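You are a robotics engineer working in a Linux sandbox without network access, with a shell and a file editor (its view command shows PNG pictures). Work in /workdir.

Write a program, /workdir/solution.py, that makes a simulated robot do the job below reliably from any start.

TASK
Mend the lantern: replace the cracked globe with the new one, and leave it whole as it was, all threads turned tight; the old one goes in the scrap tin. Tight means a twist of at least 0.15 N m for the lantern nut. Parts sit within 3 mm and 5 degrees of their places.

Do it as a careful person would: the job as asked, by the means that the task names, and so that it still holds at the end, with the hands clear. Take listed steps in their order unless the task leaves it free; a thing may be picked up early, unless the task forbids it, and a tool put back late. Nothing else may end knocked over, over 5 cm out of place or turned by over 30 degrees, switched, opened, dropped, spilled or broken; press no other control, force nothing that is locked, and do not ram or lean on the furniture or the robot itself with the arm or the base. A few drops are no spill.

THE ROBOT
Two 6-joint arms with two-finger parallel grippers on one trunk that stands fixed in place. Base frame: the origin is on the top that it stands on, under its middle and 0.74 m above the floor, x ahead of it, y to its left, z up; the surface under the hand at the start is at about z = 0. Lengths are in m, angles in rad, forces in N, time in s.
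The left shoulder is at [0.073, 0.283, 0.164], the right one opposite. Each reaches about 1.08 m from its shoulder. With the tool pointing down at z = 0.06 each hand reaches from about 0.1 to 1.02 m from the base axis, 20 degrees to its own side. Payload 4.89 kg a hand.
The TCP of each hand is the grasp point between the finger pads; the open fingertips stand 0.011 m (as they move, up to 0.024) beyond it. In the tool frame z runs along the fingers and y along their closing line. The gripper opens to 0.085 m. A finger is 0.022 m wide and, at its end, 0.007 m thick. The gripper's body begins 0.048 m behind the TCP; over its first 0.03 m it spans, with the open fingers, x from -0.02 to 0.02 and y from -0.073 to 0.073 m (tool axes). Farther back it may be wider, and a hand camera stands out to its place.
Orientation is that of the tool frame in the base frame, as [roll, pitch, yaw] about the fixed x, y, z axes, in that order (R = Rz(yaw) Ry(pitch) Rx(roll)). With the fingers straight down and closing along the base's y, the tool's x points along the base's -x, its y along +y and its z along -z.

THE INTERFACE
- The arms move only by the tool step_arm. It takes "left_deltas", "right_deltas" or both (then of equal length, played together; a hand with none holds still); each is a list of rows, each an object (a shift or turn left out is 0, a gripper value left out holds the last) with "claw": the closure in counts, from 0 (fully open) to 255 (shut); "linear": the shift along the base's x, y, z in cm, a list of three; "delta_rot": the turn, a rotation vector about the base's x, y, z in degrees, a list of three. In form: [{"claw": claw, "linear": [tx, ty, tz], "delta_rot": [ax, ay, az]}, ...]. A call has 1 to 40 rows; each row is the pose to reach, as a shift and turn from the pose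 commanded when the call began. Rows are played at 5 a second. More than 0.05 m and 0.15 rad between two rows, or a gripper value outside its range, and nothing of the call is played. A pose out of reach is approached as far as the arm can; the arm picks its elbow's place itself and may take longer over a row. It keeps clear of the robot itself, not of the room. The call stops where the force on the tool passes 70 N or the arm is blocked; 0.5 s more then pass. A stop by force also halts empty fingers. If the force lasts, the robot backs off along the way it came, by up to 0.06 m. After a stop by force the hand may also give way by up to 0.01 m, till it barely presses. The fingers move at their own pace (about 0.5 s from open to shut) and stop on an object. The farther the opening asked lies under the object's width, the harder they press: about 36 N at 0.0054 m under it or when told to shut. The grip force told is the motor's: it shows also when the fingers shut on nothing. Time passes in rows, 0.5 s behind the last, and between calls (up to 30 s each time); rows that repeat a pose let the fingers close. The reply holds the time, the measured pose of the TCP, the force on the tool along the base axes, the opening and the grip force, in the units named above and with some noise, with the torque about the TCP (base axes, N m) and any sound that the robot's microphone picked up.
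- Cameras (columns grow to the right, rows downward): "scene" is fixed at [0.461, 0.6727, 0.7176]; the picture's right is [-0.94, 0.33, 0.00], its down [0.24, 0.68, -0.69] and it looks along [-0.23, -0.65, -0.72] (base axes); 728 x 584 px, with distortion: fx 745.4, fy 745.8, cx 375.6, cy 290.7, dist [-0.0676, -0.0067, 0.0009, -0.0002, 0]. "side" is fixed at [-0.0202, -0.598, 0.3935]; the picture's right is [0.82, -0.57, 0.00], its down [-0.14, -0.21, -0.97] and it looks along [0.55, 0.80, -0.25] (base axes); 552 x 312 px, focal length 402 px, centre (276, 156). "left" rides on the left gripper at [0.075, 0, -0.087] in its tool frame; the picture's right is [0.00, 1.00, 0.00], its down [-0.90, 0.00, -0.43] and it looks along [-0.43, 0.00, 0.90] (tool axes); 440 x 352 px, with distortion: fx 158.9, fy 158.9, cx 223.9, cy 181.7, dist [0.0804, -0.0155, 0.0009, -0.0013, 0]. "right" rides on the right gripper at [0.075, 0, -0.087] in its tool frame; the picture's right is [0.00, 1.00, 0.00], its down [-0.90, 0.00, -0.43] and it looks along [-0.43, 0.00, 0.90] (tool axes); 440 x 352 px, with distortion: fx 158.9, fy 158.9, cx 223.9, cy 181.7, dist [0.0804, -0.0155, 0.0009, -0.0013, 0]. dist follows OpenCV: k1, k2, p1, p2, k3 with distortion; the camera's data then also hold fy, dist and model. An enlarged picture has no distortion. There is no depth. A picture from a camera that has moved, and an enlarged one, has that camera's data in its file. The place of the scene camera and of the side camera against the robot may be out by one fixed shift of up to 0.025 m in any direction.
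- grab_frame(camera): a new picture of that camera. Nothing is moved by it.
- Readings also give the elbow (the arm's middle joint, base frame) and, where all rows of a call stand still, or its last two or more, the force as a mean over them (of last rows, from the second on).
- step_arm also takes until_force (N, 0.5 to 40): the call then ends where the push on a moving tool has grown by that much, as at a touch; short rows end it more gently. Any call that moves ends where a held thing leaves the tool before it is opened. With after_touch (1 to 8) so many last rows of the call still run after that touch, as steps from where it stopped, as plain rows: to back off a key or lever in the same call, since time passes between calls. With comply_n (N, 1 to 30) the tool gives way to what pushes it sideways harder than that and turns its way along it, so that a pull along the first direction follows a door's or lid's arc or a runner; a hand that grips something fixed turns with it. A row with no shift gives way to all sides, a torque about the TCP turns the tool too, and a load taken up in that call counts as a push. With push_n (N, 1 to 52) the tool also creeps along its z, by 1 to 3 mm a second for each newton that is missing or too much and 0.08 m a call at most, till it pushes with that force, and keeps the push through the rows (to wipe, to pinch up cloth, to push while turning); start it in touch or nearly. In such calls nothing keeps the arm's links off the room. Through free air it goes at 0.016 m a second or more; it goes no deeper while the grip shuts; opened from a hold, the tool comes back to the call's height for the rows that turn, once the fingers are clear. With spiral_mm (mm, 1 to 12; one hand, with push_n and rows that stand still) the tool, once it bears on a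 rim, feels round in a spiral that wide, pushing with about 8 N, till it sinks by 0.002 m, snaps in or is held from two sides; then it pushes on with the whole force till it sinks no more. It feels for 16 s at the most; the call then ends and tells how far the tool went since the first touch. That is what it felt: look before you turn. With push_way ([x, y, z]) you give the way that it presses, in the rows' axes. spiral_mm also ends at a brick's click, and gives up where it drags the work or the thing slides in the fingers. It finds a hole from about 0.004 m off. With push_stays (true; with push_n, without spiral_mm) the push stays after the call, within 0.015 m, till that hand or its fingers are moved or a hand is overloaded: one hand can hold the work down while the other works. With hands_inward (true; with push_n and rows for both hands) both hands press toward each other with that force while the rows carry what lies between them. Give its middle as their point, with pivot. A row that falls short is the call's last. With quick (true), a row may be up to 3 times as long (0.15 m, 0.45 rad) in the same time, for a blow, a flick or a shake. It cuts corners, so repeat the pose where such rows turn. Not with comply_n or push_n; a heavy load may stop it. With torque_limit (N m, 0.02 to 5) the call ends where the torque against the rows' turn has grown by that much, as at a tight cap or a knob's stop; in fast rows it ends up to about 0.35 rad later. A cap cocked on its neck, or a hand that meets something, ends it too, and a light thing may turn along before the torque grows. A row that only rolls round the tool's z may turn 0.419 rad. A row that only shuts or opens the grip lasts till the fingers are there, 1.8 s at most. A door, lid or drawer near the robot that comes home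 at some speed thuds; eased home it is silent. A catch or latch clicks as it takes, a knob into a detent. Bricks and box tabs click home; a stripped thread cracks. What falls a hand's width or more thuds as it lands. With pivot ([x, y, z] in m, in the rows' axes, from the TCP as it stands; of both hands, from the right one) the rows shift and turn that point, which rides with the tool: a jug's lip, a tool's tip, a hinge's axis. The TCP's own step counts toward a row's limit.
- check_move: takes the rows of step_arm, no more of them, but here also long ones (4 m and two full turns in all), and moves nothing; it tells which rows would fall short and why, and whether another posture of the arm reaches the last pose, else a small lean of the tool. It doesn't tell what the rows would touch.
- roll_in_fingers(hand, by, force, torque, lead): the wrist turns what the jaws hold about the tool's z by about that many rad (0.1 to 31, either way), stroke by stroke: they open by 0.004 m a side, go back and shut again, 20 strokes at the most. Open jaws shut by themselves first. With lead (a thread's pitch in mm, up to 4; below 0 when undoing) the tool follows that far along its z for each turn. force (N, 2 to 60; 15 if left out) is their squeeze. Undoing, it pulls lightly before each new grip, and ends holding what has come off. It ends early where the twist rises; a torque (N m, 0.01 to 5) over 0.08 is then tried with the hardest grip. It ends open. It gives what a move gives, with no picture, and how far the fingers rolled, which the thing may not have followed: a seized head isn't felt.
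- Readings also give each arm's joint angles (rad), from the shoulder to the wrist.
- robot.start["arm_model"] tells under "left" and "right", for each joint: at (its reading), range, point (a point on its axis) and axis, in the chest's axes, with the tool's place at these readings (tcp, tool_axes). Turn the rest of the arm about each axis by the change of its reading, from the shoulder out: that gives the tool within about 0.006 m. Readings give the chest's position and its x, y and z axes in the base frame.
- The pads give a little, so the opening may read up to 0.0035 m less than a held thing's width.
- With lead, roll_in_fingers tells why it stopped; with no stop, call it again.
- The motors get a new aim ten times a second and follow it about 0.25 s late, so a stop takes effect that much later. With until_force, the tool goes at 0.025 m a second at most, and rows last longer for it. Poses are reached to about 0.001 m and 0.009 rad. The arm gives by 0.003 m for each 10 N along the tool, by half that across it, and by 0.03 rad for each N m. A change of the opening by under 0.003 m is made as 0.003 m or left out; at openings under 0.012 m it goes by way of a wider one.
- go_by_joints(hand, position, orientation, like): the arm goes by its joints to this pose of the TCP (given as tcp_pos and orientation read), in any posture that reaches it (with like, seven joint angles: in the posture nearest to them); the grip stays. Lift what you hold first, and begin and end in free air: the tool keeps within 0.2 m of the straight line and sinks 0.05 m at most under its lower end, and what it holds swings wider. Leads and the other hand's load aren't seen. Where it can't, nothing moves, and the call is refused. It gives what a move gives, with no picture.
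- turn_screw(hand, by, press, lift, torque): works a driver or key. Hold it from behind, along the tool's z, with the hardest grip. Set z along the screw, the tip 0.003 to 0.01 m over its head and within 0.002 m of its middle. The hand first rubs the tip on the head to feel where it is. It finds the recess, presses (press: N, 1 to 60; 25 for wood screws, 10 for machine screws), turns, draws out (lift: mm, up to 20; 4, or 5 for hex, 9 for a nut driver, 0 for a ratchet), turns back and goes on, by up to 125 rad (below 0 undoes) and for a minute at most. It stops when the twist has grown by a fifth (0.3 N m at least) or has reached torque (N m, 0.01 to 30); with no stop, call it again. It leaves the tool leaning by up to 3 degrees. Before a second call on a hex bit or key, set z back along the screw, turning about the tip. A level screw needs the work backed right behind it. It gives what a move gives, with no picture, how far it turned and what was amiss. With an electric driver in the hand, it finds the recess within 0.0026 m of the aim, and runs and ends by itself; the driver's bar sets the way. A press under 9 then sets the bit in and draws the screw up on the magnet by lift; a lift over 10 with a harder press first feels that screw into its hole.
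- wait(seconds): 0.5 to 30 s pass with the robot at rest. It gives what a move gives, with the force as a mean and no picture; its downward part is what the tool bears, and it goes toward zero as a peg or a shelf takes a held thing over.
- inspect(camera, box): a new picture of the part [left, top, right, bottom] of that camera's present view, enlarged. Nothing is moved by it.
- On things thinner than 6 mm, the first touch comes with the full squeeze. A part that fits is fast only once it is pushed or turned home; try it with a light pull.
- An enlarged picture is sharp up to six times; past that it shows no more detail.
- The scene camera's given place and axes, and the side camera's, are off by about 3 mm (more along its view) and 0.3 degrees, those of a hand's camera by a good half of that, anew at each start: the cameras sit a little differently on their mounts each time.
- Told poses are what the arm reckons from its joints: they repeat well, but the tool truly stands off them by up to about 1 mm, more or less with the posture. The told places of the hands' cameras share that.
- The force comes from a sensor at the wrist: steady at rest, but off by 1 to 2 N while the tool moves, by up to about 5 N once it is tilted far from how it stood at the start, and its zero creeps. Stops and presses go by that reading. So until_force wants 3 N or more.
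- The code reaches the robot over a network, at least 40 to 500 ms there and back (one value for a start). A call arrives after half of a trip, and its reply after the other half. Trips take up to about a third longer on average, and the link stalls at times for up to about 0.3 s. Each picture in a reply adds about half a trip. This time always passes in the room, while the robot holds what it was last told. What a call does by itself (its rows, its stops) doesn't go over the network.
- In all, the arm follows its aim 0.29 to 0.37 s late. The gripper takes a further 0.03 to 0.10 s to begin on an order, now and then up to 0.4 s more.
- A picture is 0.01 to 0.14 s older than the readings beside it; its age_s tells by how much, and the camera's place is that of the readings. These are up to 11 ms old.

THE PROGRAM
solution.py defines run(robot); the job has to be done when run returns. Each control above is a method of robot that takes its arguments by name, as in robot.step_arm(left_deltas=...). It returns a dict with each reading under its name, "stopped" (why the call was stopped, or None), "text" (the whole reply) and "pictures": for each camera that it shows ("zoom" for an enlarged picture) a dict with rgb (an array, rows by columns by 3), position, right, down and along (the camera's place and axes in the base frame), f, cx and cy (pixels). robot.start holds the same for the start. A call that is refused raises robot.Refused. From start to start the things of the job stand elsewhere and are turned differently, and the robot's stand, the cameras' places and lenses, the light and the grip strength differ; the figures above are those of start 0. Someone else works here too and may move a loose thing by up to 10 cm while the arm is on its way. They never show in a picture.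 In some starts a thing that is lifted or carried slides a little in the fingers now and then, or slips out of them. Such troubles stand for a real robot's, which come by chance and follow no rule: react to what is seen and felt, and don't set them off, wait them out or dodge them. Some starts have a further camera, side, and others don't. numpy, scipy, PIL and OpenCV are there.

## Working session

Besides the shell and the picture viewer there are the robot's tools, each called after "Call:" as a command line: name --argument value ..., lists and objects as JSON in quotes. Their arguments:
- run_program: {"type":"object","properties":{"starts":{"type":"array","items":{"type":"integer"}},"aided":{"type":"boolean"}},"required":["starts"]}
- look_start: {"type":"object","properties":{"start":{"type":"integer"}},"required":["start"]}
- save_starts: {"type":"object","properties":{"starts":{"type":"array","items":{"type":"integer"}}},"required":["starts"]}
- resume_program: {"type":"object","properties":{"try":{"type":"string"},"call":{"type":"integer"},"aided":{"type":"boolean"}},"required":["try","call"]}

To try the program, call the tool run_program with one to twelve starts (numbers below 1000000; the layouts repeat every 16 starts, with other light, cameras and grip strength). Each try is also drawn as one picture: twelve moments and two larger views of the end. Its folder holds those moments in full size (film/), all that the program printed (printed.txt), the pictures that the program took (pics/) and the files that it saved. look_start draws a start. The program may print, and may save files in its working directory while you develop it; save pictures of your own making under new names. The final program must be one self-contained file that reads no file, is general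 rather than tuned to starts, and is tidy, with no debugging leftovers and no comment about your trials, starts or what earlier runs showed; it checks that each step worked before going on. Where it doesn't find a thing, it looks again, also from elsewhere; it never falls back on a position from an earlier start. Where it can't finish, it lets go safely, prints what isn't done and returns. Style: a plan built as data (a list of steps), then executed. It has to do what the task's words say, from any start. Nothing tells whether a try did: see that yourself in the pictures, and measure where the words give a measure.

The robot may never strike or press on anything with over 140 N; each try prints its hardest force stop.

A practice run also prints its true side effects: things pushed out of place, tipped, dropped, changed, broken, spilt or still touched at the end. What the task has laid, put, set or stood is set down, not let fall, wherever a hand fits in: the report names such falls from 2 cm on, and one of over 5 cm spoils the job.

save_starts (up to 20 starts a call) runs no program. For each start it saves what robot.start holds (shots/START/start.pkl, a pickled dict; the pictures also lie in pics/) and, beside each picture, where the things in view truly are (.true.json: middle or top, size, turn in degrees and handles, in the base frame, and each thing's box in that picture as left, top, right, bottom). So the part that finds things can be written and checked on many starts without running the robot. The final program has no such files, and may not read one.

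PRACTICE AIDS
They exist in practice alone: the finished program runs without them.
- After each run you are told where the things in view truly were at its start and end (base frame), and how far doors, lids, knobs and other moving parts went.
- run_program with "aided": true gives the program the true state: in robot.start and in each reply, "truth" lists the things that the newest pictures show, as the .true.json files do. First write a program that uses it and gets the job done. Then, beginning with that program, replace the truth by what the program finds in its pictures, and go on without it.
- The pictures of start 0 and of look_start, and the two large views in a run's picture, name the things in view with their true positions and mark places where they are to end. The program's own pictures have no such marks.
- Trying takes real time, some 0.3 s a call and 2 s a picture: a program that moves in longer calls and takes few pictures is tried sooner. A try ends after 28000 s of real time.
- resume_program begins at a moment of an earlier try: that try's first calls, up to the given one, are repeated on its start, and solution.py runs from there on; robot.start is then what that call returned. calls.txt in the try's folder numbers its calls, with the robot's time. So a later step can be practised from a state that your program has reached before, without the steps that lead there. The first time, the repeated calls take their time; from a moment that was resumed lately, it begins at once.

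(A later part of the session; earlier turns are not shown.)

```bash
cd /workdir && cat src/d_hand.py
```

```text
# ---------------------------------------------------------------- the hands

FINGERS_DOWN = Rotation.from_euler("y", 180, degrees=True)
FULL_OPENING = 0.085
WRIST_RADIUS = 0.06
LIGHT_TOUCH = 4.0
FIRM_TOUCH = 6.0
EASY_YAW = -45.0        # the middle of the left wrist's range; the right one mirrors it


def claw(opening):
    return int(round(255 * (1 - opening / FULL_OPENING)))


def hand_bulk(opening, pose):
    """Upright cylinders (x, y, bottom, radius) that enclose the hand at a pose."""
    fingers = [(0, side * (opening / 2 + out), bottom, radius)
               for side in (-1, 1) for out, bottom, radius in ((0.004, -0.024, 0.012), (0.015, 0.01, 0.02))]
    knuckles = [(0, side * out, bottom, 0.022) for side in (-1, 1) for out, bottom in ((0.033, 0.045), (0.05, 0.06))]
    body = [(0, 0, bottom, 0.05) for bottom in (0.07, 0.12, 0.17)]
    camera = [(-0.082, 0, 0.068, 0.032), (-0.06, 0, 0.11, 0.032), (0.045, 0, 0.09, 0.035)]
    cylinders = np.array(fingers + knuckles + body + camera)
    dips = np.sin(np.radians(pose.tilt)) * cylinders[:, 3:] * UP
    return np.hstack([pose.apply(cylinders[:, :3]) - dips, cylinders[:, 3:]])


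def ways_to_take(axis):
    """The hand's rotations, from above or aslant, in which the fingers close square to an axis."""
    for lean, towards, side in product((1, 15, 30), range(0, 360, 20), (-1, 1)):
        approach = Rotation.from_euler("yz", [lean, towards], degrees=True).apply(UP)
        closing = side * np.cross(approach, axis)
        closing /= np.linalg.norm(closing)
        yield Rotation.from_matrix(np.column_stack([np.cross(closing, approach), closing, approach]))


def camera_pose(picture):
    return Pose(np.array(picture["position"]),
                Rotation.from_matrix(np.column_stack([picture[axis] for axis in ("right", "down", "along")])))


def easy_yaw(yaw):
    """Of a yaw and its opposite, the one that is nearer the middle of the wrist's range."""
    return EASY_YAW + wrap(yaw - EASY_YAW, 180)


def yaws_like(yaw, period):
    """The yaws in the wrist's range that differ from one by whole periods."""
    yaws = easy_yaw(yaw) + np.arange(-180, 181, period)
    return yaws[np.abs(yaws - EASY_YAW) <= (115 if period > 90 else 90)]


class Hand:
    """One arm with its gripper and camera. Its pose is upright when the fingers point down and close along y."""

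    def __init__(self, robot, side):
        self.robot, self.side, self.reading = robot, side, robot.start
        self.outward = 1 if side == "left" else -1
        self.base = np.array(robot.start["arm_model"][side]["point"][0])
        self.reading_error, self.looks = np.zeros(3), []
        self.pose = self.aim = self.measured_pose()
        self.poses_averaged = 1
        self.lens = robot.start["pictures"][side]
        self.camera = self.pose.inverse() * camera_pose(self.lens)
        self.mount_error = np.zeros(6)

    def read(self, name):
        return self.reading[f"{self.side}_{name}"]

    def measured_pose(self):
        return Pose(self.read("tcp_pos") - self.reading_error,
                    Rotation.from_euler("xyz", self.read("orientation")) * FINGERS_DOWN)

    def wound(self, pose):
        """How far the wrist is from the middle of its range at a pose."""
        return wrap(pose.yaw - self.outward * EASY_YAW)

    def wrist_bulk(self, pose):
        """Upright cylinders (x, y, bottom, radius) that enclose the wrist's joints at a pose of the hand."""
        joint = pose.apply(0.242 * UP)
        swing = 90 + np.degrees(np.arcsin(0.134 / max(flat_distance(joint, self.base), 0.134)))
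        aside = spin(heading(joint - self.base) + self.outward * swing).apply([1.0, 0.0, 0.0])
        back = self.outward * np.cross(pose.rotation.apply(UP), aside)
        joints = np.array([joint + behind * back + beside * aside
                           for behind, beside in ((0, 0), (0.1, 0), (0.1, 0.065), (0.1, 0.13))])
        return np.column_stack([joints - WRIST_RADIUS * UP, np.full(len(joints), WRIST_RADIUS)])

    def way_to(self, goal):
        """The shift in cm and the turn in degrees that lead to a pose, the long way round if the wrist needs it."""
        turn = (goal.rotation * self.aim.rotation.inv()).as_rotvec(degrees=True)
        if abs(turn[2]) > 90 and abs(self.wound(self.aim) + turn[2]) > 180:
            turn *= 1 - 360 / np.linalg.norm(turn)
        return 100 * (goal.position - self.aim.position), turn

    def is_at(self, goal):
        shift, turn = self.way_to(goal)
        return np.linalg.norm(shift) < 0.2 and np.linalg.norm(turn) < 1.5

    def play(self, rows, **options):
        """Plays rows; tells whether a force or torque limit among the options ended them.

        Rows count from the commanded pose, which isn't told, and the measured one scatters round it. So the
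        commanded pose is followed through the rows and averaged with what is measured.
        """
        self.reading = self.robot.step_arm(**{f"{self.side}_deltas": rows}, **options)
        self.pose, stopped = self.measured_pose(), self.reading["stopped"]
        shift, turn = (np.array(rows[-1].get(key, np.zeros(3))) for key in ("linear", "delta_rot"))
        self.aim = Pose(self.aim.position + shift / 100, Rotation.from_rotvec(turn, degrees=True) * self.aim.rotation)
        self.poses_averaged = min(self.poses_averaged + 1, 6) if self.is_at(self.pose) and not stopped else 1
        shift, turn = (way / self.poses_averaged for way in self.way_to(self.pose))
        self.aim = Pose(self.aim.position + shift / 100, Rotation.from_rotvec(turn, degrees=True) * self.aim.rotation)
        if stopped and (not options or "left the tool" in stopped):
            raise Setback(stopped.split(";")[0])
        return bool(stopped)

    def move(self, goal, pace=0.03, **options):
        shift, turn = self.way_to(goal)
        count = int(min(38, max(np.linalg.norm(shift) / (100 * pace), np.linalg.norm(turn) / 7))) + 1
        rows = [{"linear": list(k / count * shift), "delta_rot": list(k / count * turn)} for k in range(1, count + 1)]
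        return self.play(rows + rows[-1:], **options)

    def feel(self, goal, pace=0.005, **options):
        """Moves gently; tells whether it touched something on the way."""
        return self.move(goal, pace, until_force=LIGHT_TOUCH, **options)

    def wiggle(self, radius):
        """Goes once round a small level circle while pressing down."""
        round_trip = circle(100 * radius, 0.0, 10)[:, :3]
        self.play([{"linear": list(point)} for point in round_trip] + [{}] * 2, push_n=FIRM_TOUCH)

    def rise(self, height=CARRY_HEIGHT):
        if self.aim.position[2] < height - 0.002:
            self.move(self.aim.at(height), pace=0.015)

    def travel(self, goal):
        """Goes over everything to a pose in free air."""
        if flat_distance(self.pose.position, goal.position) > 0.03 or np.linalg.norm(self.way_to(goal)[1]) > 20:
            self.rise()
            self.move(goal.at(max(CARRY_HEIGHT, goal.position[2])))
        shift, turn = self.way_to(goal)
        if np.linalg.norm(shift) > 0.1 or np.linalg.norm(turn) > 1:
            self.move(goal, pace=0.02)

    def stand_by(self, yaw):
        """Goes upright to its own side of the place where the hands meet."""
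        self.travel(upright(MEETING + [0, 0.2 * self.outward, 0], yaw))

    def straighten(self):
        """If the hand leans over where the hands meet, backs it out along its fingers and brings it upright."""
        if self.aim.tilt > 5 and self.aim.position[2] > SURVEY_HEIGHT:
            self.move(self.aim * upright(BACK_OFF * UP), pace=0.01)
            self.stand_by(self.aim.yaw)

    def rest(self):
        """Goes out of the other arm's way."""
        self.straighten()
        self.rise(SURVEY_HEIGHT)
        self.travel(upright([0.5, 0.45 * self.outward, SURVEY_HEIGHT]))

    def reaches(self, goal):
        ways = map(self.way_to, (goal.at(CARRY_HEIGHT), goal.raised(-0.005)))
        rows = [{"linear": list(shift), "delta_rot": list(turn)} for shift, turn in ways]
        return "hand would fall short" not in self.robot.check_move(**{f"{self.side}_deltas": rows})["text"]

    def grip(self, opening):
        self.play([{"claw": claw(opening)}] * 2)

    def holds(self, width):
        return self.read("gripper_force") > 6 and abs(self.read("grip_width") - width) < 0.005

    def look(self, point, half):
        """An enlarged view of what lies within half of a point."""
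        x, y, z = (self.pose * self.camera).inverse().apply(point)
        aside = np.array([x, y]) / max(z, 0.02)
        size = np.array(self.lens["rgb"].shape[1::-1])
        bulge = 1 + self.lens.get("dist", [0])[0] * min(aside @ aside, 2)
        middle = np.clip([self.lens["cx"], self.lens["cy"]] + self.lens["f"] * aside * bulge, 20, size - 20)
        reach = max(30, half * self.lens["f"] / max(z, 0.02)) * size / size[1]
        box = [*np.maximum(middle - reach, 0), *np.minimum(middle + reach, size)]
        picture = self.robot.inspect(camera=self.side, box=[int(edge) for edge in box])["pictures"]["zoom"]
        self.pose = camera_pose(picture) * self.camera.inverse()
        self.looks.append((self.pose.rotation, picture["position"] - self.read("tcp_pos")))
        return View(picture, self.mount_error)

    def peer(self, point, height, yaw, half, aside=0.0):
        """A view with the camera straight over a point, or that far to one side of it."""
        x, y, _ = self.camera.position
        self.travel(upright(at_height(point, height), yaw) * upright([-x, aside - y, 0]))
        return self.look(point, half)

    def align(self):
        """Makes the told places of the tool and of the camera agree, from the looks taken at several turns."""
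        terms = np.vstack([np.hstack([rotation.as_matrix(), -np.eye(3)]) for rotation, _ in self.looks])
        gaps = np.concatenate([apart - rotation.apply(self.camera.position) for rotation, apart in self.looks])
        change = np.linalg.solve(terms.T @ terms + 0.05 * np.eye(6), terms.T @ gaps)
        self.camera, self.reading_error = Pose(self.camera.position + change[:3], self.camera.rotation), change[3:]
        self.pose = self.aim = self.measured_pose()
        self.poses_averaged = 1
```

```bash
cd /workdir && sed -n 1,400p src/e_job.py
```

```text
# ---------------------------------------------------------------- the job

ON_BOARD, ON_LANTERN, IN_TIN, IN_HAND, LOST = "on the board", "on the lantern", "in the tin", "in the hand", "lost"
HOVER = 0.055
STROKE = 92.0
GOES_HARD = 0.12        # a twist that a running nut doesn't take
FREE_YAWS = EASY_YAW + np.arange(-75, 76, 15)
WIGGLES = (0.0007, 0.0013, 0.002)
ASKEW, MOST_LEAN, TOPPLED = 10.0, 33.0, 45.0
LEVELS = ((0.008, 0.07, np.inf), (0.055, 0.0, 0.07), (0.14, 0.0, 0.1))  # table, tank, top: height, ring round the lantern


@dataclass(frozen=True)
class Grip:
    """How a part is handled."""
    rise: float      # of the hand over the part's origin
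    turn: float      # of the hand against the rods' line
    width: float
    opening: float
    squeeze: float   # the opening that is asked for to hold it
    entry: float     # how far it sinks into its seat after the first possible touch
    over: float      # of the hand over the middle of the part when that has toppled
    passing: float   # its least tilt in the fingers at which the other hand has room to take it
    fallen: tuple    # its shapes from any side, the first for when it has toppled


NUT_GRIP = Grip(rise=0.0145, turn=0, width=0.028, opening=0.038, squeeze=0.022, entry=0.0065, over=0.02,
                passing=80, fallen=(FALLEN_NUT,))
HOOD_GRIP = Grip(rise=0.0475, turn=90, width=0.0375, opening=0.056, squeeze=0.03, entry=0.0165, over=0.014,
                 passing=60, fallen=(FALLEN_HOOD,))
GLOBE_GRIP = Grip(rise=-0.007, turn=0, width=0.054, opening=0.085, squeeze=0.05, entry=0.01, over=0.011,
                  passing=55, fallen=(LYING_GLOBE, STANDING_GLOBE))


@dataclass(eq=False)
class Thing:
    name: str
    shape: Shape
    place: str
    grip: Grip = None
    seat: Pose = None   # in the lantern's frame
    pose: Pose = None

    @property
    def middle(self):
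        return upright(self.grip.fallen[0].middle * UP)


class Job:
    def __init__(self, robot):
        self.left, self.right = Hand(robot, "left"), Hand(robot, "right")
        self.hand = self.left
        self.lantern, self.tin = Thing("lantern", TANK, ON_BOARD), Thing("scrap tin", TIN, ON_BOARD)
        self.parts = {part.name: part for part in (
            Thing("first nut", NUT, ON_LANTERN, NUT_GRIP, upright([ROD_SPAN, 0, NUT_TIGHT])),
            Thing("second nut", NUT, ON_LANTERN, NUT_GRIP, upright([-ROD_SPAN, 0, NUT_TIGHT])),
            Thing("hood", HOOD, ON_LANTERN, HOOD_GRIP, upright([0, 0, HOOD_SEAT])),
            Thing("cracked globe", GLOBE, ON_LANTERN, GLOBE_GRIP, upright([0, 0, GLOBE_SEAT])),
            Thing("new globe", GLOBE, ON_BOARD, GLOBE_GRIP, upright([0, 0, GLOBE_SEAT])))}
        self.nuts = [part for part in self.parts.values() if part.shape is NUT]
        self.board = self.held = self.in_hand = None
        self.tried_places, self.tried_grasps = [], []

    @property
    def spare_hand(self):
        return self.right if self.hand is self.left else self.left

    def work_with(self, hand):
        if hand is not self.hand:
            self.hand.rest()
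            self.hand = hand

    # ------------------------------------------------------------ where things are

    def standing(self, besides):
        """The things that stand by themselves, as far as they have been found."""
        return [thing for thing in (self.lantern, self.tin, *self.parts.values())
                if thing.place in (ON_BOARD, IN_TIN) and thing.pose and thing is not besides]

    def mounted(self):
        return [part for part in self.parts.values() if part.place == ON_LANTERN]

    def shape_of(self, thing):
        """A thing's shape; the lantern's is that of what is uppermost on it."""
        if thing is not self.lantern:
            return thing.shape
        hood = self.parts["hood"]
        edges, patch = TANK.edges(UP), TANK.patch
        if hood.place == ON_LANTERN:
            edges, patch = moved(HOOD.edges(UP), hood.seat), moved(HOOD.patch, hood.seat)
        for part in self.mounted():
            if part.shape is NUT:
                in_sight = np.linalg.norm((edges[:, :3] - part.seat.position)[:, :2], axis=1) > NUT.size
                edges = np.vstack([edges[in_sight], moved(circle(0.0142, 0.0, 40), part.seat)])
            elif part.shape is GLOBE and hood.place != ON_LANTERN:
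                edges = np.vstack([edges, moved(GLOBE.edges(UP), part.seat)])
        return replace(TANK, edges=lambda eye: edges, patch=patch)

    def note(self, thing, pose):
        thing.pose = pose
        if thing is self.lantern:
            thing.pose = upright(pose.position, easy_yaw(pose.yaw))
            for part in self.mounted():
                part.pose = thing.pose * part.seat

    def vacant(self, thing, points):
        """Which of the points a loose thing could stand on."""
        free = self.board.behind_by(points) < 0.01
        for other in self.standing(thing):
            if other is self.lantern or other.shape is thing.shape:
                free &= np.linalg.norm((points - other.pose.position)[:, :2], axis=1) > other.shape.size
        return free

    def spot(self, thing, view, radius=NEARBY, turn=10.0, in_view=1.0):
        """Notes a thing's pose if the view shows it, or that share of it, near where it is believed to be."""
        shape = self.shape_of(thing)
        allowed = (lambda points: self.vacant(thing, points)) if self.board and thing.place == ON_BOARD else None
        for pose, likeness in sightings(view, shape, thing.pose, radius, 180 if shape is NUT else turn, allowed)[:1]:
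            if likeness > in_view * shape.likeness:
                self.note(thing, pose)
                return True
        return False

    def look_at(self, thing, margin=0.02):
        return self.hand.look(thing.pose.position, thing.shape.size + margin)

    def overview(self, point, yaw=0.0, half=0.25):
        """A wide view of the board round a point."""
        self.hand.travel(upright(at_height(point, SURVEY_HEIGHT), yaw))
        return self.hand.look(at_height(point, 0.06), half)

    def search(self, thing):
        """Finds a thing from high up: near where it was believed to be, or else anywhere."""
        thing = self.lantern if thing.place == ON_LANTERN else thing
        last = thing.pose.position
        for point, yaw, radius in [(last, 0, 0.13), (last, -90, 0.13)] + [(point, 0, 0.6) for point in WORK_AREA]:
            view = self.overview(point, yaw, 0.2)
            if self.spot(thing, view) or self.spot(thing, view, radius, 180):
                return
        raise Setback(f"the {thing.name} isn't in sight")

    def twins(self, part):
        """The middles of the other parts that look the same."""
        return [(other.pose * other.middle).position for other in self.parts.values()
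                if other.shape is part.shape and other is not part]

    def suspects(self, part, view):
        """The points, the likeliest first, where a wide view may show a part that lies in any way."""
        found = []
        for shape, (height, inner, outer) in product(part.grip.fallen, LEVELS):
            def allowed(points):
                aside = np.linalg.norm((points - self.lantern.pose.position)[:, :2], axis=1)
                fine = (inner <= aside) & (aside < outer) & (self.board.behind_by(points) < 0.13)
                for twin in self.twins(part):
                    apart = np.linalg.norm(view.project(points) - view.project(twin), axis=1) * view.pixel_size(twin)
                    fine &= apart > 1.2 * part.shape.size
                return fine

            for tile in level_grid(at_height(view.position, height + shape.depth), 0.36, 0.12):
                places = possible_places(view, shape, tile, 0.085, allowed)
                found += [(*pose.position, evidence([view], shape, pose, likeness)) for rotations in shape.lies
                          for pose, likeness in matches([view], shape, places, rotations, ANY_WAY, 0.6 * shape.size, 3)]
        points, weights = np.hsplit(np.reshape(found, (-1, 4)), [3])
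        weights = weights[:, 0] * np.where(self.board.behind_by(points) > 0.06, 0.3, 1.0)
        return points[best_apart(points, weights, 8, 0.025)]

    def examine(self, part, point):
        """Looks from three sides whether a part lies at a point; notes its pose if so."""
        yaw, half = easy_yaw(heading(point - self.lantern.pose.position)), part.grip.fallen[0].size + 0.03
        views = [self.hand.peer(point, CLOSE_LOOK_HEIGHT, yaw, half, aside) for aside in (0.0, -0.16, 0.16)]
        middle = how_it_lies(views, part.grip.fallen, point)
        found = middle and all(np.linalg.norm(twin - middle.position) > 0.012 for twin in self.twins(part))
        if found:
            part.pose = middle * part.middle.inverse()
        return found

    def locate(self, part):
        """Finds a part that may have fallen: first where it was last, then from high up."""
        last = (part.pose * part.middle).position
        if self.examine(part, last):
            return
        for point in (last, *WORK_AREA):
            if any(self.examine(part, suspect) for suspect in self.suspects(part, self.overview(point))):
                return
        raise Setback(f"the {part.name} isn't in sight")

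    # ------------------------------------------------------------ where there is room

    def room(self, cylinders, besides, shifts=np.zeros((1, 3))):
        """For each shift, how clear each of the cylinders (x, y, bottom, radius) stays of the leaflet and all else."""
        feet, radii = shifts[:, None] + cylinders[:, :3], cylinders[:, 3]
        least = 0.025 + 0.4 * feet[..., 2] - radii - self.board.behind_by(feet)
        for other in self.standing(besides) + [part for part in self.mounted() if part is not besides]:
            for x, y, radius, top in other.shape.bulk:
                away = feet - other.pose.apply([x, y, top])
                least = np.minimum(least, np.maximum(np.linalg.norm(away[..., :2], axis=2) - radii - radius, away[..., 2]))
        return least

    def first_reachable(self, choices):
        """Of (merit, pose), the best pose that the hand reaches, or None."""
        ranked = [pose for _, pose in sorted(choices, key=lambda choice: -choice[0])]
        return next(filter(self.hand.reaches, ranked[:60]), None)

    def roomiest(self, part, poses, least=-np.inf, drawback=lambda pose: 0.0):
        """Of the hand's poses, one in which it keeps clear of all but the part and neither leans nor turns far, or None."""
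        choices = []
        for pose in poses:
            room = self.room(hand_bulk(part.grip.opening, pose), part)
            strain = 2e-4 * pose.tilt + 2e-5 * abs(self.hand.wound(pose))
            if room.min() > least and self.room(self.hand.wrist_bulk(pose), part).min() > 0:
                choices.append((-np.linalg.norm(np.maximum(0.015 - room, 0)) - strain - drawback(pose), pose))
        best = max((merit for merit, _ in choices), default=0)
        return self.first_reachable([choice for choice in choices if choice[0] > best - 0.015])

    def loaded_bulk(self, pose):
        """The cylinders that enclose the held part, and those of the part and the hand, with the hand at a pose."""
        shape = self.held.shape
        load = np.array([[*(pose * self.in_hand).apply([x, y, -shape.depth]), radius] for x, y, radius, _ in shape.bulk])
        return load, np.vstack([load, hand_bulk(self.held.grip.opening, pose)])

    def parking_pose(self, part):
        """The hand's pose for setting a part down on a free place of the board, clear of the arms' feet, or None."""
        spots = level_grid(at_height(self.board.pose.position, BOARD_TOP + part.shape.depth), 0.34, 0.02)
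        for place in self.tried_places:
            spots = spots[np.linalg.norm((spots - place)[:, :2], axis=1) > 0.04]
        to_lantern, *to_arms = (np.linalg.norm((spots - point)[:, :2], axis=1)
                                for point in (self.lantern.pose.position, self.left.base, self.right.base))
        handiness = -0.03 * to_lantern + 0.3 * np.minimum(np.min(to_arms, axis=0), 0.35)
        choices = []
        for yaw in FREE_YAWS[::2]:
            pose = self.holding_upright(np.zeros(3), yaw)
            load, bulk = self.loaded_bulk(pose)
            margin = (self.board.inside_by(spots[:, None] + load[:, :3]) - load[:, 3]).min(1)
            room = self.room(bulk, part, spots).min(1)
            merit = np.minimum(room, 0.035) + 0.5 * np.minimum(margin, 0.03) + handiness - 2e-5 * abs(yaw - self.hand.pose.yaw)
            fit = (room > 0.008) & (margin > 0.006)
            choices += [(value, Pose(spot + pose.position, pose.rotation)) for value, spot in zip(merit[fit], spots[fit])]
        return self.first_reachable(choices)

    # ------------------------------------------------------------ getting ready

    def survey(self):
        """Finds the lantern, the board, the new globe and the tin."""
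        self.left.rise(SURVEY_HEIGHT)
        self.right.rest()
        self.board = None
        for thing in (self.lantern, self.parts["new globe"], self.tin):
            thing.pose = None
        for point in WORK_AREA:
            self.lantern.pose = upright(at_height(point, 0.0))
            if self.spot(self.lantern, self.overview(point), 0.25, 180):
                break
        else:
            raise Setback("the lantern isn't in sight")
        middle = self.lantern.pose.position
        views = [self.overview(middle + [0.03, aside, 0]) for aside in (0.14, -0.18)]
        self.board = Board(views, middle)
        for thing in (self.parts["new globe"], self.tin):
            thing.pose = upright(self.board.pose.position + thing.shape.depth * UP)
            found = [sighting for view in views for sighting in
                     sightings(view, thing.shape, thing.pose, 0.36, 180, lambda points: self.vacant(thing, points))]
            pose, likeness = max(found, key=lambda sighting: sighting[1], default=(None, 0))
            if likeness > thing.shape.likeness:
                thing.pose = pose
            else:
                self.search(thing)

    def calibrate(self):
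        """Finds how the camera really sits on the hand, from the nuts as seen from all round."""
        seen = []
        for yaw, height in ((0, 0.3), (90, 0.24), (45, 0.3), (-30, 0.24), (-75, 0.3), (-125, 0.24)):
            goal = upright(at_height(self.lantern.pose.position, height), yaw)
            if not self.hand.reaches(goal):
                continue
            self.hand.move(goal)
            view = self.hand.look(at_height(goal.position, NUT_TIGHT), 0.07)
            seen += [(view, number, view.project(pose.position)) for number, nut in enumerate(self.nuts)
                     for pose, likeness in sightings(view, NUT, nut.pose, 0.022, freedom=ANY_HEIGHT)[:1]
                     if likeness > NUT.likeness]

        def misfit(unknown):
            for view, _, _ in seen:
                view.remount(unknown[:6])
            apart = [view.on_level(pixel, NUT_TIGHT)[:2] - unknown[6:].reshape(2, 2)[number] for view, number, pixel in seen]
            span = np.linalg.norm(unknown[6:8] - unknown[8:]) - 2 * ROD_SPAN
            return np.concatenate([unknown[:3] / 0.002, unknown[3:6] / 0.003, np.ravel(apart) / 0.00015, [span / 0.00003]])

        start = np.concatenate([np.zeros(6), *(nut.pose.position[:2] for nut in self.nuts)])
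        fit = least_squares(misfit, start, x_scale=0.001, loss="soft_l1")
        if len(seen) < 8 or np.sqrt(np.mean(fit.fun[6:] ** 2)) > 3:
            self.search(self.lantern)
            raise Setback("the views of the nuts don't agree")
        self.hand.mount_error = fit.x[:6]
        self.hand.align()
        first, second = fit.x[6:].reshape(2, 2)
        self.note(self.lantern, upright(at_height((first + second) / 2, 0.0), heading(first - second)))

    # ------------------------------------------------------------ picking up

    def working_yaw(self, part):
        """The hand's yaw at which the fingers have room round a part on the lantern."""
        return easy_yaw(self.lantern.pose.yaw + part.grip.turn)

    def grasp_pose(self, part):
        """The hand's pose for taking an upright part from above, or None if it has no room or no reach there."""
        if part.place == ON_LANTERN:
            return self.round_part(part, self.working_yaw(part))
        yaws = yaws_like(part.pose.yaw + part.grip.turn, part.shape.period) if part.shape.period else FREE_YAWS
        return self.roomiest(part, [self.round_part(part, yaw) for yaw in yaws], least=0.002)

    def reach_for(self, part):
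        """Brings the open fingers round a part."""
        for _ in range(3):
            grasp = self.grasp_pose(part)
            if not grasp:
                part.place = LOST
                raise Setback(f"the {part.name} can't be taken from straight above")
            self.hand.travel(grasp.raised(HOVER))
            self.hand.grip(part.grip.opening)
            if self.spot(part, self.look_at(part)):
                break
            self.search(part)
        else:
            raise Setback(f"the {part.name} isn't where it seemed to be")
        yaw = grasp.yaw
        if part.shape.period:
            yaw += wrap(part.pose.yaw + part.grip.turn - yaw, part.shape.period)
        self.hand.move(self.round_part(part, yaw).raised(HOVER - 0.01))
        if self.hand.feel(self.round_part(part, yaw)):
            raise Setback(f"the fingers met something on their way to the {part.name}")
        self.centre_on(part, yaw)

    @staticmethod
    def round_part(part, yaw):
        return upright(part.pose.position + part.grip.rise * UP, yaw)

    def measure(self, part):
        """Measures the part between the fingers; of a nut on its rod also the height."""
        view = self.look_at(part, 0.008)
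        if not self.spot(part, view, 0.006, in_view=0.75):
            raise Setback(f"the {part.name} isn't between the fingers")
        if part.shape is NUT and part.place == ON_LANTERN:
            part.pose, _ = refine([view], NUT, part.pose, ANY_HEIGHT)
            part.seat = part.seat.at(part.pose.position[2])

    def centre_on(self, part, yaw):
        self.measure(part)
        self.hand.move(self.round_part(part, yaw))

    def squeeze(self, part, hand):
        hand.grip(part.grip.squeeze)
        if not hand.holds(part.grip.width):
            raise Setback(f"the fingers didn't take the {part.name}")

    def close_on(self, part):
        self.squeeze(part, self.hand)
        part.pose, _ = refine([self.look_at(part, 0.008)], part.shape, part.pose)
        self.held, self.in_hand = part, self.hand.pose.inverse() * part.pose

    def lift(self, part, turn=0.0):
        """Takes the held part up. Out of a seat it is drawn gently, turning that much."""
        out = Pose(self.hand.aim.position + (part.grip.entry + 0.008) * UP, spin(turn) * self.hand.aim.rotation)
        limit = {"torque_limit": GOES_HARD} if turn else {}
        if part.place != ON_BOARD and self.hand.feel(out, pace=0.002, **limit):
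            self.held = None
            raise Setback(f"the {part.name} is stuck")
        part.place = IN_HAND
        self.hand.rise()

    def pick_up(self, part):
        if part.shape is NUT:
            self.unscrew(part)
        if self.held is not part:
            self.reach_for(part)
            self.close_on(part)
            self.lift(part)

    def check_grip(self):
        """Measures how the held part lies in the fingers. It can slide along the pads and swing between them."""
        part, toppled = self.held, self.in_hand.tilt > TOPPLED
        shape, origin = (part.grip.fallen[0], part.middle) if toppled else (part.shape, upright([0, 0, 0]))
        view = self.hand.look((self.hand.pose * self.in_hand * origin).position, shape.size + 0.015)
        hand, expected = self.hand.pose, self.hand.pose * self.in_hand * origin
        slides = level_grid(np.zeros(3), 0.016, shape.grain)[:, [0, 2, 1]]
        swings = [Rotation.from_rotvec(hand.rotation.apply([0, pitch, 0]), degrees=True) for pitch in range(-24, 25, 3)]
        rotations = [swing * expected.rotation * about for swing in swings for about in spread(shape, 15 if shape is NUT else 4)]
        fits = [refine([view], shape, expected, IN_FINGERS, axes=hand.rotation)]
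        for sideways in (0.0, -0.0025, 0.0025):
            places = expected.position + hand.rotation.apply(slides + [0, sideways, 0])
            fits += matches([view], shape, places, rotations, IN_FINGERS, axes=hand.rotation)
            slid, likeness = max(fits, key=lambda fit: fit[1])
            if likeness > shape.likeness:
                break
        seen = likeness > 0.8 * shape.likeness
        if not self.hand.holds(part.grip.width) or not (seen or toppled):
            raise Setback(f"the {part.name} doesn't lie in the fingers as it should")
        if seen:
            steady, _ = refine([view], shape, expected)
```

```bash
cd /workdir && sed -n 400,760p src/e_job.py; cat src/f_plan.py; cat src/z_dev.py; cat x_topple.py; cat lg.sh
```

```text
            steady, _ = refine([view], shape, expected)
            unmoved = (np.linalg.norm(steady.position - expected.position) < 0.001
                       and np.linalg.norm(slid.position - steady.position) < 0.0025 and (steady.inverse() * slid).tilt < 2.5)
            self.in_hand = hand.inverse() * (steady if unmoved else slid) * origin.inverse()

    # ------------------------------------------------------------ setting down

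    def holding_upright(self, position, yaw):
        """The hand's pose, at about that yaw, in which the held part is at a position and as upright as it can be."""
        lean = Rotation.align_vectors([UP], [self.in_hand.rotation.apply(UP)])[0].as_rotvec()
        rotation = spin(yaw) * Rotation.from_rotvec(lean * MOST_LEAN / max(self.in_hand.tilt, MOST_LEAN))
        return Pose(position - rotation.apply(self.in_hand.position), rotation)

    def delivery_pose(self, target, yaw):
        """The hand's pose, near a yaw, that brings the held part to a target."""
        if self.held.shape is HOOD:
            yaw += wrap(target.yaw - (self.holding_upright(target.position, yaw) * self.in_hand).yaw, 180)
        return self.holding_upright(target.position, yaw)

    def set_down(self, target, yaw, entry=0.0):
        """Lowers the held part until it bears on its target, and lets go; entry is the depth of a close seat."""
        part, gap = self.held, entry + 0.005
        self.check_grip()
        self.hand.travel(self.delivery_pose(target, yaw).at(self.hand.aim.position[2]))
        if self.hand.feel(self.delivery_pose(target, yaw).raised(gap)):
            raise Setback(f"the {part.name} met something on its way down")
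        self.check_grip()
        goal = self.delivery_pose(target, yaw)
        self.hand.move(goal.raised(gap))
        touched = self.hand.feel(goal.raised(-0.008), pace=0.0015)
        for radius in WIGGLES if entry else ():
            if self.hand.pose.position[2] - goal.position[2] > 0.003:
                self.hand.wiggle(radius)
        self.check_grip()
        rest = self.hand.pose * self.in_hand
        if not touched or rest.position[2] - target.position[2] > (0.003 if entry else 0.008):
            raise Setback(f"the {part.name} didn't come to rest at the right height")
        part.pose = upright(at_height(rest.position, target.position[2]), rest.yaw)
        self.release()

    def release(self):
        self.hand.grip(self.held.grip.opening)
        self.held = None
        self.hand.feel(self.hand.aim.raised(HOVER))

    def stands_at(self, part, position, within):
        """Looks whether a part stands upright at a position."""
        view = self.look_at(part)
        if not self.spot(part, view):
            return False
        pose, _ = refine([view], part.shape, part.pose, ANY_HEIGHT)
        return flat_distance(part.pose.position, position) < within and abs(pose.position[2] - position[2]) < 0.004

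    def free_place(self, part):
        """Takes the held part over a free place of the board; returns the hand's pose for setting it down."""
        for _ in range(3):
            goal = self.parking_pose(part)
            if not goal:
                break
            self.hand.travel(goal.at(CARRY_HEIGHT))
            view = self.hand.look(goal.position, 0.2)
            for thing in self.standing(self.lantern):
                if flat_distance(thing.pose.position, goal.position) < 0.2 and not self.spot(thing, view):
                    self.spot(thing, view, 0.11, 180)
            if self.room(self.loaded_bulk(goal)[1], part).min() > 0.004:
                return goal
        raise Setback("the board has no free place")

    def put_aside(self, part):
        """Sets a part down on a free place of the board."""
        if part.place != ON_BOARD:
            self.pick_up(part)
            goal = self.free_place(part)
            self.tried_places.append((goal * self.in_hand).position)
            self.set_down(goal * self.in_hand, goal.yaw)
            part.place = ON_BOARD
            if not self.stands_at(part, part.pose.position, 0.01):
                part.place = LOST
                raise Setback(f"the {part.name} doesn't stand where it was put")

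    def is_in_tin(self, part):
        x, y, _ = self.tin.pose.inverse().apply((part.pose * part.middle).position)
        return max(abs(x), abs(y)) < TIN.size - 0.8 * part.shape.size

    def discard(self, part):
        """Stands a part in the scrap tin."""
        if part.place != IN_TIN:
            self.pick_up(part)
            self.search(self.tin)
            middle = at_height(self.tin.pose.position, TIN_FLOOR + part.shape.depth)
            goal = self.roomiest(part, [self.holding_upright(middle, yaw) for yaw in FREE_YAWS])
            if not goal:
                raise Setback("the tin is out of reach")
            self.set_down(upright(middle), goal.yaw)
            part.place = IN_TIN
        self.search(self.tin)
        self.locate(part)
        if not self.is_in_tin(part):
            part.place = LOST
            raise Setback(f"the {part.name} is outside the tin")

    def measure_lantern(self, part):
        """Measures the lantern with the camera straight over it, the hand being turned as a part needs it."""
        for _ in range(3):
            top = at_height(self.lantern.pose.position, HOOD_SEAT)
            if self.spot(self.lantern, self.hand.peer(top, LOOKOUT_HEIGHT, self.working_yaw(part), TANK.size + 0.045)):
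                return
            self.search(self.lantern)
        raise Setback("the lantern isn't where it seemed to be")

    def fit(self, part):
        """Sets a part into its seat on the lantern."""
        if part.place != ON_LANTERN:
            self.pick_up(part)
            self.measure_lantern(part)
            if part.shape is NUT:
                part.seat = part.seat.at(NUT_LOOSE)
            target = self.lantern.pose * part.seat
            if part.shape is NUT:
                self.hand.move(upright(at_height(target.position, 0.228), self.working_yaw(part)))
                rod = Thing("rod", ROD, ON_LANTERN, pose=target.at(ROD_TIP))
                if not self.spot(rod, self.look_at(rod), 0.0025):
                    raise Setback("the rod's tip isn't in sight")
                target = rod.pose.at(NUT_LOOSE)
            self.set_down(target, self.working_yaw(part), part.grip.entry)
            part.place = ON_LANTERN
        self.measure_lantern(part)
        if not self.stands_at(part, self.lantern.pose.apply(part.seat.position), 0.003):
            raise Setback(f"the {part.name} doesn't sit right")

    # ------------------------------------------------------------ threads

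    def take_stance(self, nut, turn):
        """With the fingers round a nut, turns the hand to that turn against the rods' line."""
        yaw = self.lantern.pose.yaw + turn
        self.hand.move(upright(self.hand.aim.position, yaw))
        self.centre_on(nut, yaw)

    def wind(self, nut, way):
        """Four strokes on a nut, 1 to undo it and -1 to do it up; tells whether it went hard.

        The hand keeps its place where it can, as each new centring would walk the light lantern along.
        """
        wanted = self.round_part(nut, self.hand.aim.yaw)
        if flat_distance(wanted.position, self.hand.aim.position) > 0.0016:
            self.hand.move(wanted)
        elif abs(wanted.position[2] - self.hand.aim.position[2]) > 0.0012:
            self.hand.move(self.hand.aim.at(wanted.position[2]))
        turns = [{"delta_rot": [0, 0, angle]} for angle in np.linspace(0, way * STROKE, 5)]
        stroke = [{"claw": claw(0.024)}, *turns[1:], {**turns[-1], "claw": claw(nut.grip.opening)}, *turns[-2::-1]]
        loosening = way > 0 and nut.pose.position[2] < NUT_TIGHT + 0.002
        went_hard = self.hand.play(4 * stroke, **({} if loosening else {"torque_limit": GOES_HARD}))
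        if went_hard:
            self.hand.grip(nut.grip.opening)
        self.measure(nut)
        return went_hard

    def unscrew(self, nut):
        """Unscrews a nut and lifts it off its rod. One that only rests on its thread is first turned into it."""
        if nut.place != ON_LANTERN:
            return
        self.measure_lantern(nut)
        self.reach_for(nut)
        if nut.pose.position[2] > NUT_NEARLY_OFF:
            self.take_stance(nut, STROKE / 2)
            self.wind(nut, -1)
        self.take_stance(nut, -STROKE / 2)
        for _ in range(10):
            nearly_off = nut.pose.position[2] > NUT_NEARLY_OFF
            if self.wind(nut, 1) or nearly_off:
                break
        self.take_stance(nut, -STROKE / 2)
        self.squeeze(nut, self.hand)
        if self.hand.move(upright(self.hand.aim.position, self.hand.aim.yaw + 0.6 * STROKE), torque_limit=GOES_HARD):
            raise Setback(f"the {nut.name} goes hard")
        self.close_on(nut)
        self.lift(nut, 0.3 * STROKE)

    def screw_down(self, nut):
        """Runs a nut down its thread until it meets the hood."""
        if nut.place != ON_LANTERN:
            self.fit(nut)
        self.measure_lantern(nut)
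        self.reach_for(nut)
        self.take_stance(nut, STROKE / 2)
        for _ in range(12):
            if self.wind(nut, -1):
                break
        if nut.pose.position[2] > NUT_TIGHT + 0.0012:
            raise Setback(f"the {nut.name} isn't down on the hood")

    def twist(self, wanted):
        """Shuts the fingers and turns on in small steps until the wrist feels a twist; returns the last one felt."""
        idle = self.hand.read("moment")[2]
        self.hand.grip(0.0)
        for _ in range(40):
            self.hand.play([{"delta_rot": [0, 0, -1.5]}] * 3)
            felt = self.hand.read("moment")[2] - idle
            if felt >= wanted:
                break
        return felt

    def tighten(self, nut):
        """Turns a nut on until the wrist feels clearly more than the twist that counts as tight."""
        self.measure_lantern(nut)
        self.reach_for(nut)
        for wanted in TWISTS:
            self.take_stance(nut, 30)
            twist = self.twist(wanted)
            self.hand.grip(nut.grip.opening)
            self.measure(nut)
            if twist >= wanted and nut.pose.position[2] < NUT_TIGHT + 0.0012:
                print(f"The {nut.name} took a twist of {twist:.2f} N m.")
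                return
        raise Setback(f"the {nut.name} isn't tight on the hood")

    # ------------------------------------------------------------ parts that have got away

    def gather(self, part):
        """Takes a part up as it lies, with either hand, the fingers closing square to its axis."""
        axis, tilt = part.pose.rotation.apply(UP), part.pose.tilt
        along, over = (part.middle.position[2], part.grip.over) if tilt > TOPPLED else (part.grip.rise - 0.015, 0.015)
        point = part.pose.apply(along * UP)

        def drawback(pose):
            held = pose.inverse() * part.pose
            lengthwise = abs(held.rotation.apply([1, 0, 0])[1]) if part.shape is HOOD else 0
            awkward = MOST_LEAN + ASKEW < held.tilt < 85
            again = sum(np.linalg.norm(miss.position) < 0.02 and miss.tilt < 25
                        for miss in (pose.inverse() * tried for tried in self.tried_grasps))
            return 0.005 * lengthwise + 0.008 * (awkward + again)

        poses = [Pose(point, way) * upright(over * UP) for way in ways_to_take(axis if ASKEW < tilt < 180 - ASKEW else UP)]
        for hand in (self.left, self.right):
            self.work_with(hand)
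            grasp = self.roomiest(part, [pose for pose in poses if abs(hand.wound(pose)) < 140], drawback=drawback)
            if grasp:
                break
        else:
            raise Setback(f"the {part.name} is out of reach")
        self.tried_grasps.append(grasp)
        before = grasp * upright(0.035 * UP)
        self.hand.grip(part.grip.opening)
        self.hand.travel(before.at(max(CARRY_HEIGHT, before.position[2])))
        if self.hand.feel(before) or self.hand.feel(grasp) and self.hand.pose.position[2] > grasp.position[2] + 0.005:
            raise Setback(f"the fingers met something on their way to the {part.name}")
        self.squeeze(part, self.hand)
        lying = self.hand.pose.inverse() * part.pose * upright(along * UP)
        axis = lying.rotation.apply(UP)
        squared = Rotation.align_vectors([axis * [1, 0, 1]], [axis])[0] * lying.rotation
        self.held, self.in_hand = part, Pose(lying.position * [1, 0, 1], squared) * upright(-along * UP)
        self.lift(part)

    def stands_freely(self, part):
        """Whether a part stands upright on the board, with room for the hand."""
        foot = part.pose.apply(-part.shape.depth * UP)
        on_board = abs(foot[2] - BOARD_TOP) < 0.003 and self.board.inside_by(foot) > part.shape.size
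        return part.pose.tilt < 5 and on_board and self.grasp_pose(part) is not None

    def regain(self, part):
        """Finds a lost part, and takes it up unless it may stay as it is."""
        self.work_with(self.left)
        self.locate(part)
        off = (self.lantern.pose * part.seat).inverse() * part.pose
        if off.tilt < 5 and abs(off.position[2]) < 0.003 and np.hypot(*off.position[:2]) < 0.01:
            part.place, part.pose = ON_LANTERN, upright(part.pose.position, part.pose.yaw)
        elif part is self.parts["cracked globe"] and self.is_in_tin(part):
            part.place = IN_TIN
        elif self.stands_freely(part):
            part.place, part.pose = ON_BOARD, upright(part.pose.position, part.pose.yaw).at(BOARD_TOP + part.shape.depth)
        else:
            self.gather(part)

    def hand_over(self):
        """Gives a toppled part to the other hand, which takes it by its top, its fingers passing between the giver's."""
        part, giver, taker = self.held, self.hand, self.spare_hand
        side = giver.outward
        self.check_grip()
        x, _, z = self.in_hand.rotation.apply(UP)
        pitch = wrap(heading([z, x]) - 10) + 10
        yaw, leaning = -90 * side * np.sign(pitch), side * abs(pitch)
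        giving, taking = (spin(25 * side) * Rotation.from_euler("x", share * leaning, degrees=True) for share in (-0.4, 0.6))
        giving, taking = giving * spin(yaw), Pose(MEETING, taking)
        giver.stand_by(25 * side + yaw)
        giver.move(Pose(MEETING - giving.apply(self.in_hand.apply(part.grip.rise * UP)), giving))
        self.check_grip()
        taking = Pose((giver.pose * self.in_hand).apply(part.grip.rise * UP), taking.rotation)
        taker.grip(min(part.grip.opening, part.grip.width + 0.016))
        taker.stand_by(25 * side)
        taker.move(taking * upright(BACK_OFF * UP))
        if taker.feel(taking) or not taker.is_at(taking):
            raise Setback(f"the other hand didn't get round the {part.name}")
        self.squeeze(part, taker)
        self.hand, self.in_hand = taker, taker.pose.inverse() * giver.pose * self.in_hand
        self.clear_hands()

    def clear_hands(self):
        """Opens the fingers that carry nothing, sends the spare hand to rest and raises the working one."""
        for hand in (self.spare_hand, self.hand):
            if hand is not self.hand or not self.held:
                hand.grip(min(FULL_OPENING, hand.read("grip_width") + 0.012))
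        self.spare_hand.rest()
        self.hand.straighten()
        self.hand.rise()

    def recover(self, doubtful):
        """Brings things into a state from which a step can begin anew; the doubtful parts are looked for afresh."""
        self.hand.play([{}])
        if self.held and not self.hand.holds(self.held.grip.width):
            part, self.held = self.held, None
            part.place = LOST
            if flat_distance(part.pose.position, self.hand.pose.position) > 0.04:
                part.pose = upright(at_height(self.hand.pose.position, BOARD_TOP + part.shape.depth))
        self.clear_hands()
        for part in self.parts.values():
            if not self.held and (part.place == LOST or part in doubtful):
                part.place = LOST
                self.regain(part)
        if self.held and self.in_hand.tilt > self.held.grip.passing:
            self.hand_over()
        if self.held:
            self.put_aside(self.held)
        self.work_with(self.left)

    # ------------------------------------------------------------ steps

    def carry_out(self, step):
        """Does a step of the plan, several times if need be; tells whether it is done."""
        parts = [self.parts[name] for name in step.parts]
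        for attempt in range(TRIES):
            try:
                if attempt:
                    self.recover(parts if attempt > 1 else [])
                step.action(self, *parts)
                return True
            except (Setback, self.hand.robot.Refused) as setback:
                print(f"Trying to {step.what}: {setback}.")
        return False

    def withdraw(self):
        self.hand.rise(SURVEY_HEIGHT)

    def let_go(self):
        """Sets down by feel what a hand still holds, and takes the hand away."""
        self.clear_hands()
        if self.held:
            self.in_hand = upright(self.in_hand.position, self.in_hand.yaw)
            goal = self.parking_pose(self.held) or self.hand.aim.at(BOARD_TOP)
            self.hand.travel(goal.at(CARRY_HEIGHT))
            self.hand.feel(goal.at(BOARD_TOP))
            self.release()
        self.withdraw()


# ---------------------------------------------------------------- the plan

@dataclass(frozen=True)
class Step:
    what: str
    action: Callable
    parts: tuple = ()


PLAN = [
    Step("find the things", Job.survey),
    Step("calibrate the hand's camera", Job.calibrate),
    Step("unscrew the first nut", Job.unscrew, ("first nut",)),
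    Step("put the first nut aside", Job.put_aside, ("first nut",)),
    Step("unscrew the second nut", Job.unscrew, ("second nut",)),
    Step("put the second nut aside", Job.put_aside, ("second nut",)),
    Step("put the hood aside", Job.put_aside, ("hood",)),
    Step("put the cracked globe in the tin", Job.discard, ("cracked globe",)),
    Step("seat the new globe", Job.fit, ("new globe",)),
    Step("put the hood back", Job.fit, ("hood",)),
    Step("set the first nut on its rod", Job.fit, ("first nut",)),
    Step("screw the first nut down", Job.screw_down, ("first nut",)),
    Step("set the second nut on its rod", Job.fit, ("second nut",)),
    Step("screw the second nut down", Job.screw_down, ("second nut",)),
    Step("tighten the first nut", Job.tighten, ("first nut",)),
    Step("tighten the second nut", Job.tighten, ("second nut",)),
    Step("see that the cracked globe is still in the tin", Job.discard, ("cracked globe",)),
    Step("take the hand away", Job.withdraw),
]


def run(robot):
    job = Job(robot)
    for number, step in enumerate(PLAN):
        if not job.carry_out(step):
            job.carry_out(Step("let go", Job.let_go))
            print("Not done: " + "; ".join(step.what for step in PLAN[number:]) + ".")
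            return
    print("The lantern is mended.")


# ================================================================ development wrapper (not part of the final file)
import pickle, sys, time, builtins, traceback
np.set_printoptions(precision=4, suppress=True, linewidth=200)
_log = open("log.txt", "w", buffering=1)
_state = {"truth": {}, "calls": 0, "job": None, "t": 0}
def _say(*a): builtins.print(f"[{_state['calls']:4d} {_state['t']:6.1f}]", *a, file=_log)
def print(*a):
    _say("PRINT", *a); builtins.print(f"[{_state['calls']}]", *a)
def _f(x):
    if isinstance(x, Pose): return f"({x.position} y{x.yaw:.1f} t{x.tilt:.1f})"
    if isinstance(x, Thing): return x.name
    if isinstance(x, (float, np.floating)): return f"{x:.4f}"
    if isinstance(x, (View,)) or callable(x): return "."
    if isinstance(x, list): return '[..]'
    if isinstance(x, np.ndarray) and x.ndim > 1: return str(x.round(3).tolist())
    if isinstance(x, tuple): return "(" + ",".join(map(_f, x)) + ")"
    return str(x)
class _Robot:
    def __init__(s, r): s.r = r; s.start = r.start; s.Refused = r.Refused
    def __getattr__(s, name):
        def call(**kw):
            out = getattr(s.r, name)(**kw); _state["calls"] += 1; _state["t"] = out.get("t", _state["t"])
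            if name == "step_arm":
                sd = "left" if "left_deltas" in kw else "right"
                opt = {k: v for k, v in kw.items() if "deltas" not in k}
                extra = [x for x in out["text"].split("\n") if not x.startswith(("left", "right", "chest", "t:", "stopped"))]
                pz = Pose(0, Rotation.from_euler("xyz", out[sd + "_orientation"]) * FINGERS_DOWN)
                _say("   arm" if sd == "left" else "   RARM", len(kw[sd + "_deltas"]), opt or "", out[sd + "_tcp_pos"], "yaw %.1f" % pz.yaw, "tilt %.0f" % pz.tilt if pz.tilt > 2 else "",
                     "F", out[sd + "_wrist_force"], "Mz", out[sd + "_moment"][2], "w", out[sd + "_grip_width"], "g", out[sd + "_gripper_force"], (out["stopped"] or "")[:90], extra or "")
            if name == "check_move": _say("   check", out["text"][:150])
            if name == "inspect":
                _state["pics"] = _state.get("pics", 0) + 1; _say("   picture", _state["pics"], kw["box"])
            for t in out.get("truth") or []:
                if "centre" in t and "yaw" in t and "tilt" in t and "foot_top_z" in t and t["name"] not in ("lantern leaflet",):
                    key = (t["name"], tuple(t["centre"]), t["yaw"], t["tilt"])
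                    if key not in _state["truth"]: _state["truth"][key] = 1; _say("      TRUE", t["name"], t["centre"], "yaw", t["yaw"], "tilt", t["tilt"], t["foot_top_z"])
            return out
        return call
def _trace(cls, name, after=None):
    fn = getattr(cls, name)
    def w(self, *a, **k):
        out = fn(self, *a, **k); _say(" ", name, *map(_f, a), "->", _f(out), after(self, *a) if after else ""); return out
    setattr(cls, name, w)
_trace(Job, "spot", lambda s, t, *a: _f(t.pose) + " " + str(_state.pop("q", "")))
_trace(Job, "check_grip", lambda s: _f(s.in_hand))
_trace(Job, "close_on", lambda s, p: _f(s.in_hand))
_trace(Job, "measure", lambda s, p: _f(p.pose))
_how = how_it_lies
def how_it_lies(views, shape, point):
    out = _how(views, shape, point); _say("    how_it_lies", point, "->", _f(out), _state.pop("qs", [])[:4], "cpu %.0f" % time.process_time()); return out
_cred = is_credible
def is_credible(views, shape, pose, likeness):
    out = _cred(views, shape, pose, likeness); _state["qs"] = sorted(_state.get("qs", []) + [(round(likeness, 2), round(pose.tilt), bool(out))], reverse=True); return out
_look = Hand.look
def _look2(self, *a):
    v = _look(self, *a); _say("    aim", _f(self.aim), "cam-aim", np.round((self.pose.position - self.aim.position) * 1000, 1), "read-aim", np.round((self.measured_pose().position - self.aim.position) * 1000, 1), self.poses_averaged); return v

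for _n in ("parking_pose", "roomiest", "search", "stands_at", "set_down", "locate", "examine", "suspects", "gather", "hand_over", "regain", "recover", "wind", "twist"): _trace(Job, _n)
_sightings = sightings
def sightings(*a, **k):
    out = _sightings(*a, **k); _state["q"] = [round(q, 2) for _, q in out[:3]]; return out
_carry = Job.carry_out
def _carry_out(self, step):
    _say("STEP", step.what, "cpu %.0f" % time.process_time())
    pickle.dump(dict(calls=_state["calls"], mount=self.hand.mount_error, camera=(self.hand.camera.position, self.hand.camera.rotation), reading_error=self.hand.reading_error, board=self.board and (self.board.pose.position, self.board.pose.yaw, self.board.half),
                     things={t.name: (t.place, t.pose and (t.pose.position, t.pose.rotation), t.seat and t.seat.position) for t in (self.lantern, self.tin, *self.parts.values())},
                     held=self.held and (self.held.name, self.in_hand.position, self.in_hand.rotation)), open(f"state_{PLAN.index(step) if step in PLAN else 99:02d}.pkl", "wb"))
    ok = _carry(self, step)
    if step.action.__name__ == "survey" and self.board: _say("  board", _f(self.board.pose), self.board.half, "globe", _f(self.parts["new globe"].pose), "tin", _f(self.tin.pose))
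    if step.action.__name__ == "calibrate": _say("  mount", self.hand.mount_error * 1000, self.hand.camera.position * 1000, self.hand.reading_error * 1000, _f(self.lantern.pose))
    return ok
Job.carry_out = _carry_out
_least = least_squares
def least_squares(*a, **k):
    out = _least(*a, **k); _say("  residuals", np.round(out.fun, 1)); return out
_run = run
def run(robot):
    try: _run(_Robot(robot))
    except Exception: _say(traceback.format_exc()); raise
    builtins.print("sim time", _state["t"], "calls", _state["calls"], "pictures", _state.get("pics"), "cpu %.0f" % time.process_time())

# deliberate toppling (development only)
_lift = Job.lift
def _lift2(self, part, turn=0.0):
    if "rng" not in _state:
        _state["rng"] = np.random.default_rng(3 + int(self.hand.lens["rgb"][::7, ::7].sum())); _state["todo"] = {"hood", "cracked globe", "new globe"}
    _lift(self, part, turn)
    if _state.get("recovering") or part.name not in _state["todo"]: return
    _state["todo"].remove(part.name); rng, hand = _state["rng"], self.hand
    goal = self.free_place(part)
    lean = rng.uniform(40, 50) if part.shape is GLOBE else rng.uniform(55, 75)
    yaw = heading(self.board.pose.position * [1, 0, 0] + [0, goal.position[1] + 0.1 * np.sign(goal.position[1] - self.lantern.pose.position[1]), 0] - goal.position) + 180
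    yaw = rng.choice([0, 180]) + rng.uniform(-25, 25) if part.shape is GLOBE else 0
    pose = Pose(at_height(goal.position, 0.115 if part.shape is GLOBE else 0.085), spin(yaw) * Rotation.from_euler("y", lean, degrees=True) * spin(-yaw) * spin(0))
    hand.move(upright(at_height(goal.position, 0.3), 0))
    hand.move(pose.at(0.3)); hand.feel(pose)
    builtins.print("TOPPLE", part.name, round(lean)); _say("TOPPLE", part.name, lean)
    hand.grip(min(0.085, part.grip.width + 0.02)); hand.robot.wait(seconds=3)
    hand.feel(pose.at(0.3)); hand.move(upright(at_height(goal.position, 0.3), 0))
    hand.grip(part.grip.squeeze)
    raise Setback("(test) the thing left the tool")
Job.lift = _lift2
_recover = Job.recover
def _recover2(self, doubtful):
    _state["recovering"] = True
    try: _recover(self, doubtful)
    finally: _state["recovering"] = False
Job.recover = _recover2
#!/bin/sh
# lg.sh RUN FROMCALL TOCALL
awk -v a=$2 -v b=$3 '{c=substr($0,2,4)+0} c>=a && c<=b' /workdir/runs/$1/log.txt | grep -v "check every\|TRUE \(lantern work\)" | sed "s/stopped in row/STOP/; s/(left hand): the force on the tool changed by as much as was asked; the c//; s/{'until_force': 4.0}/uf/; s/  */ /g" | cut -c1-190
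```

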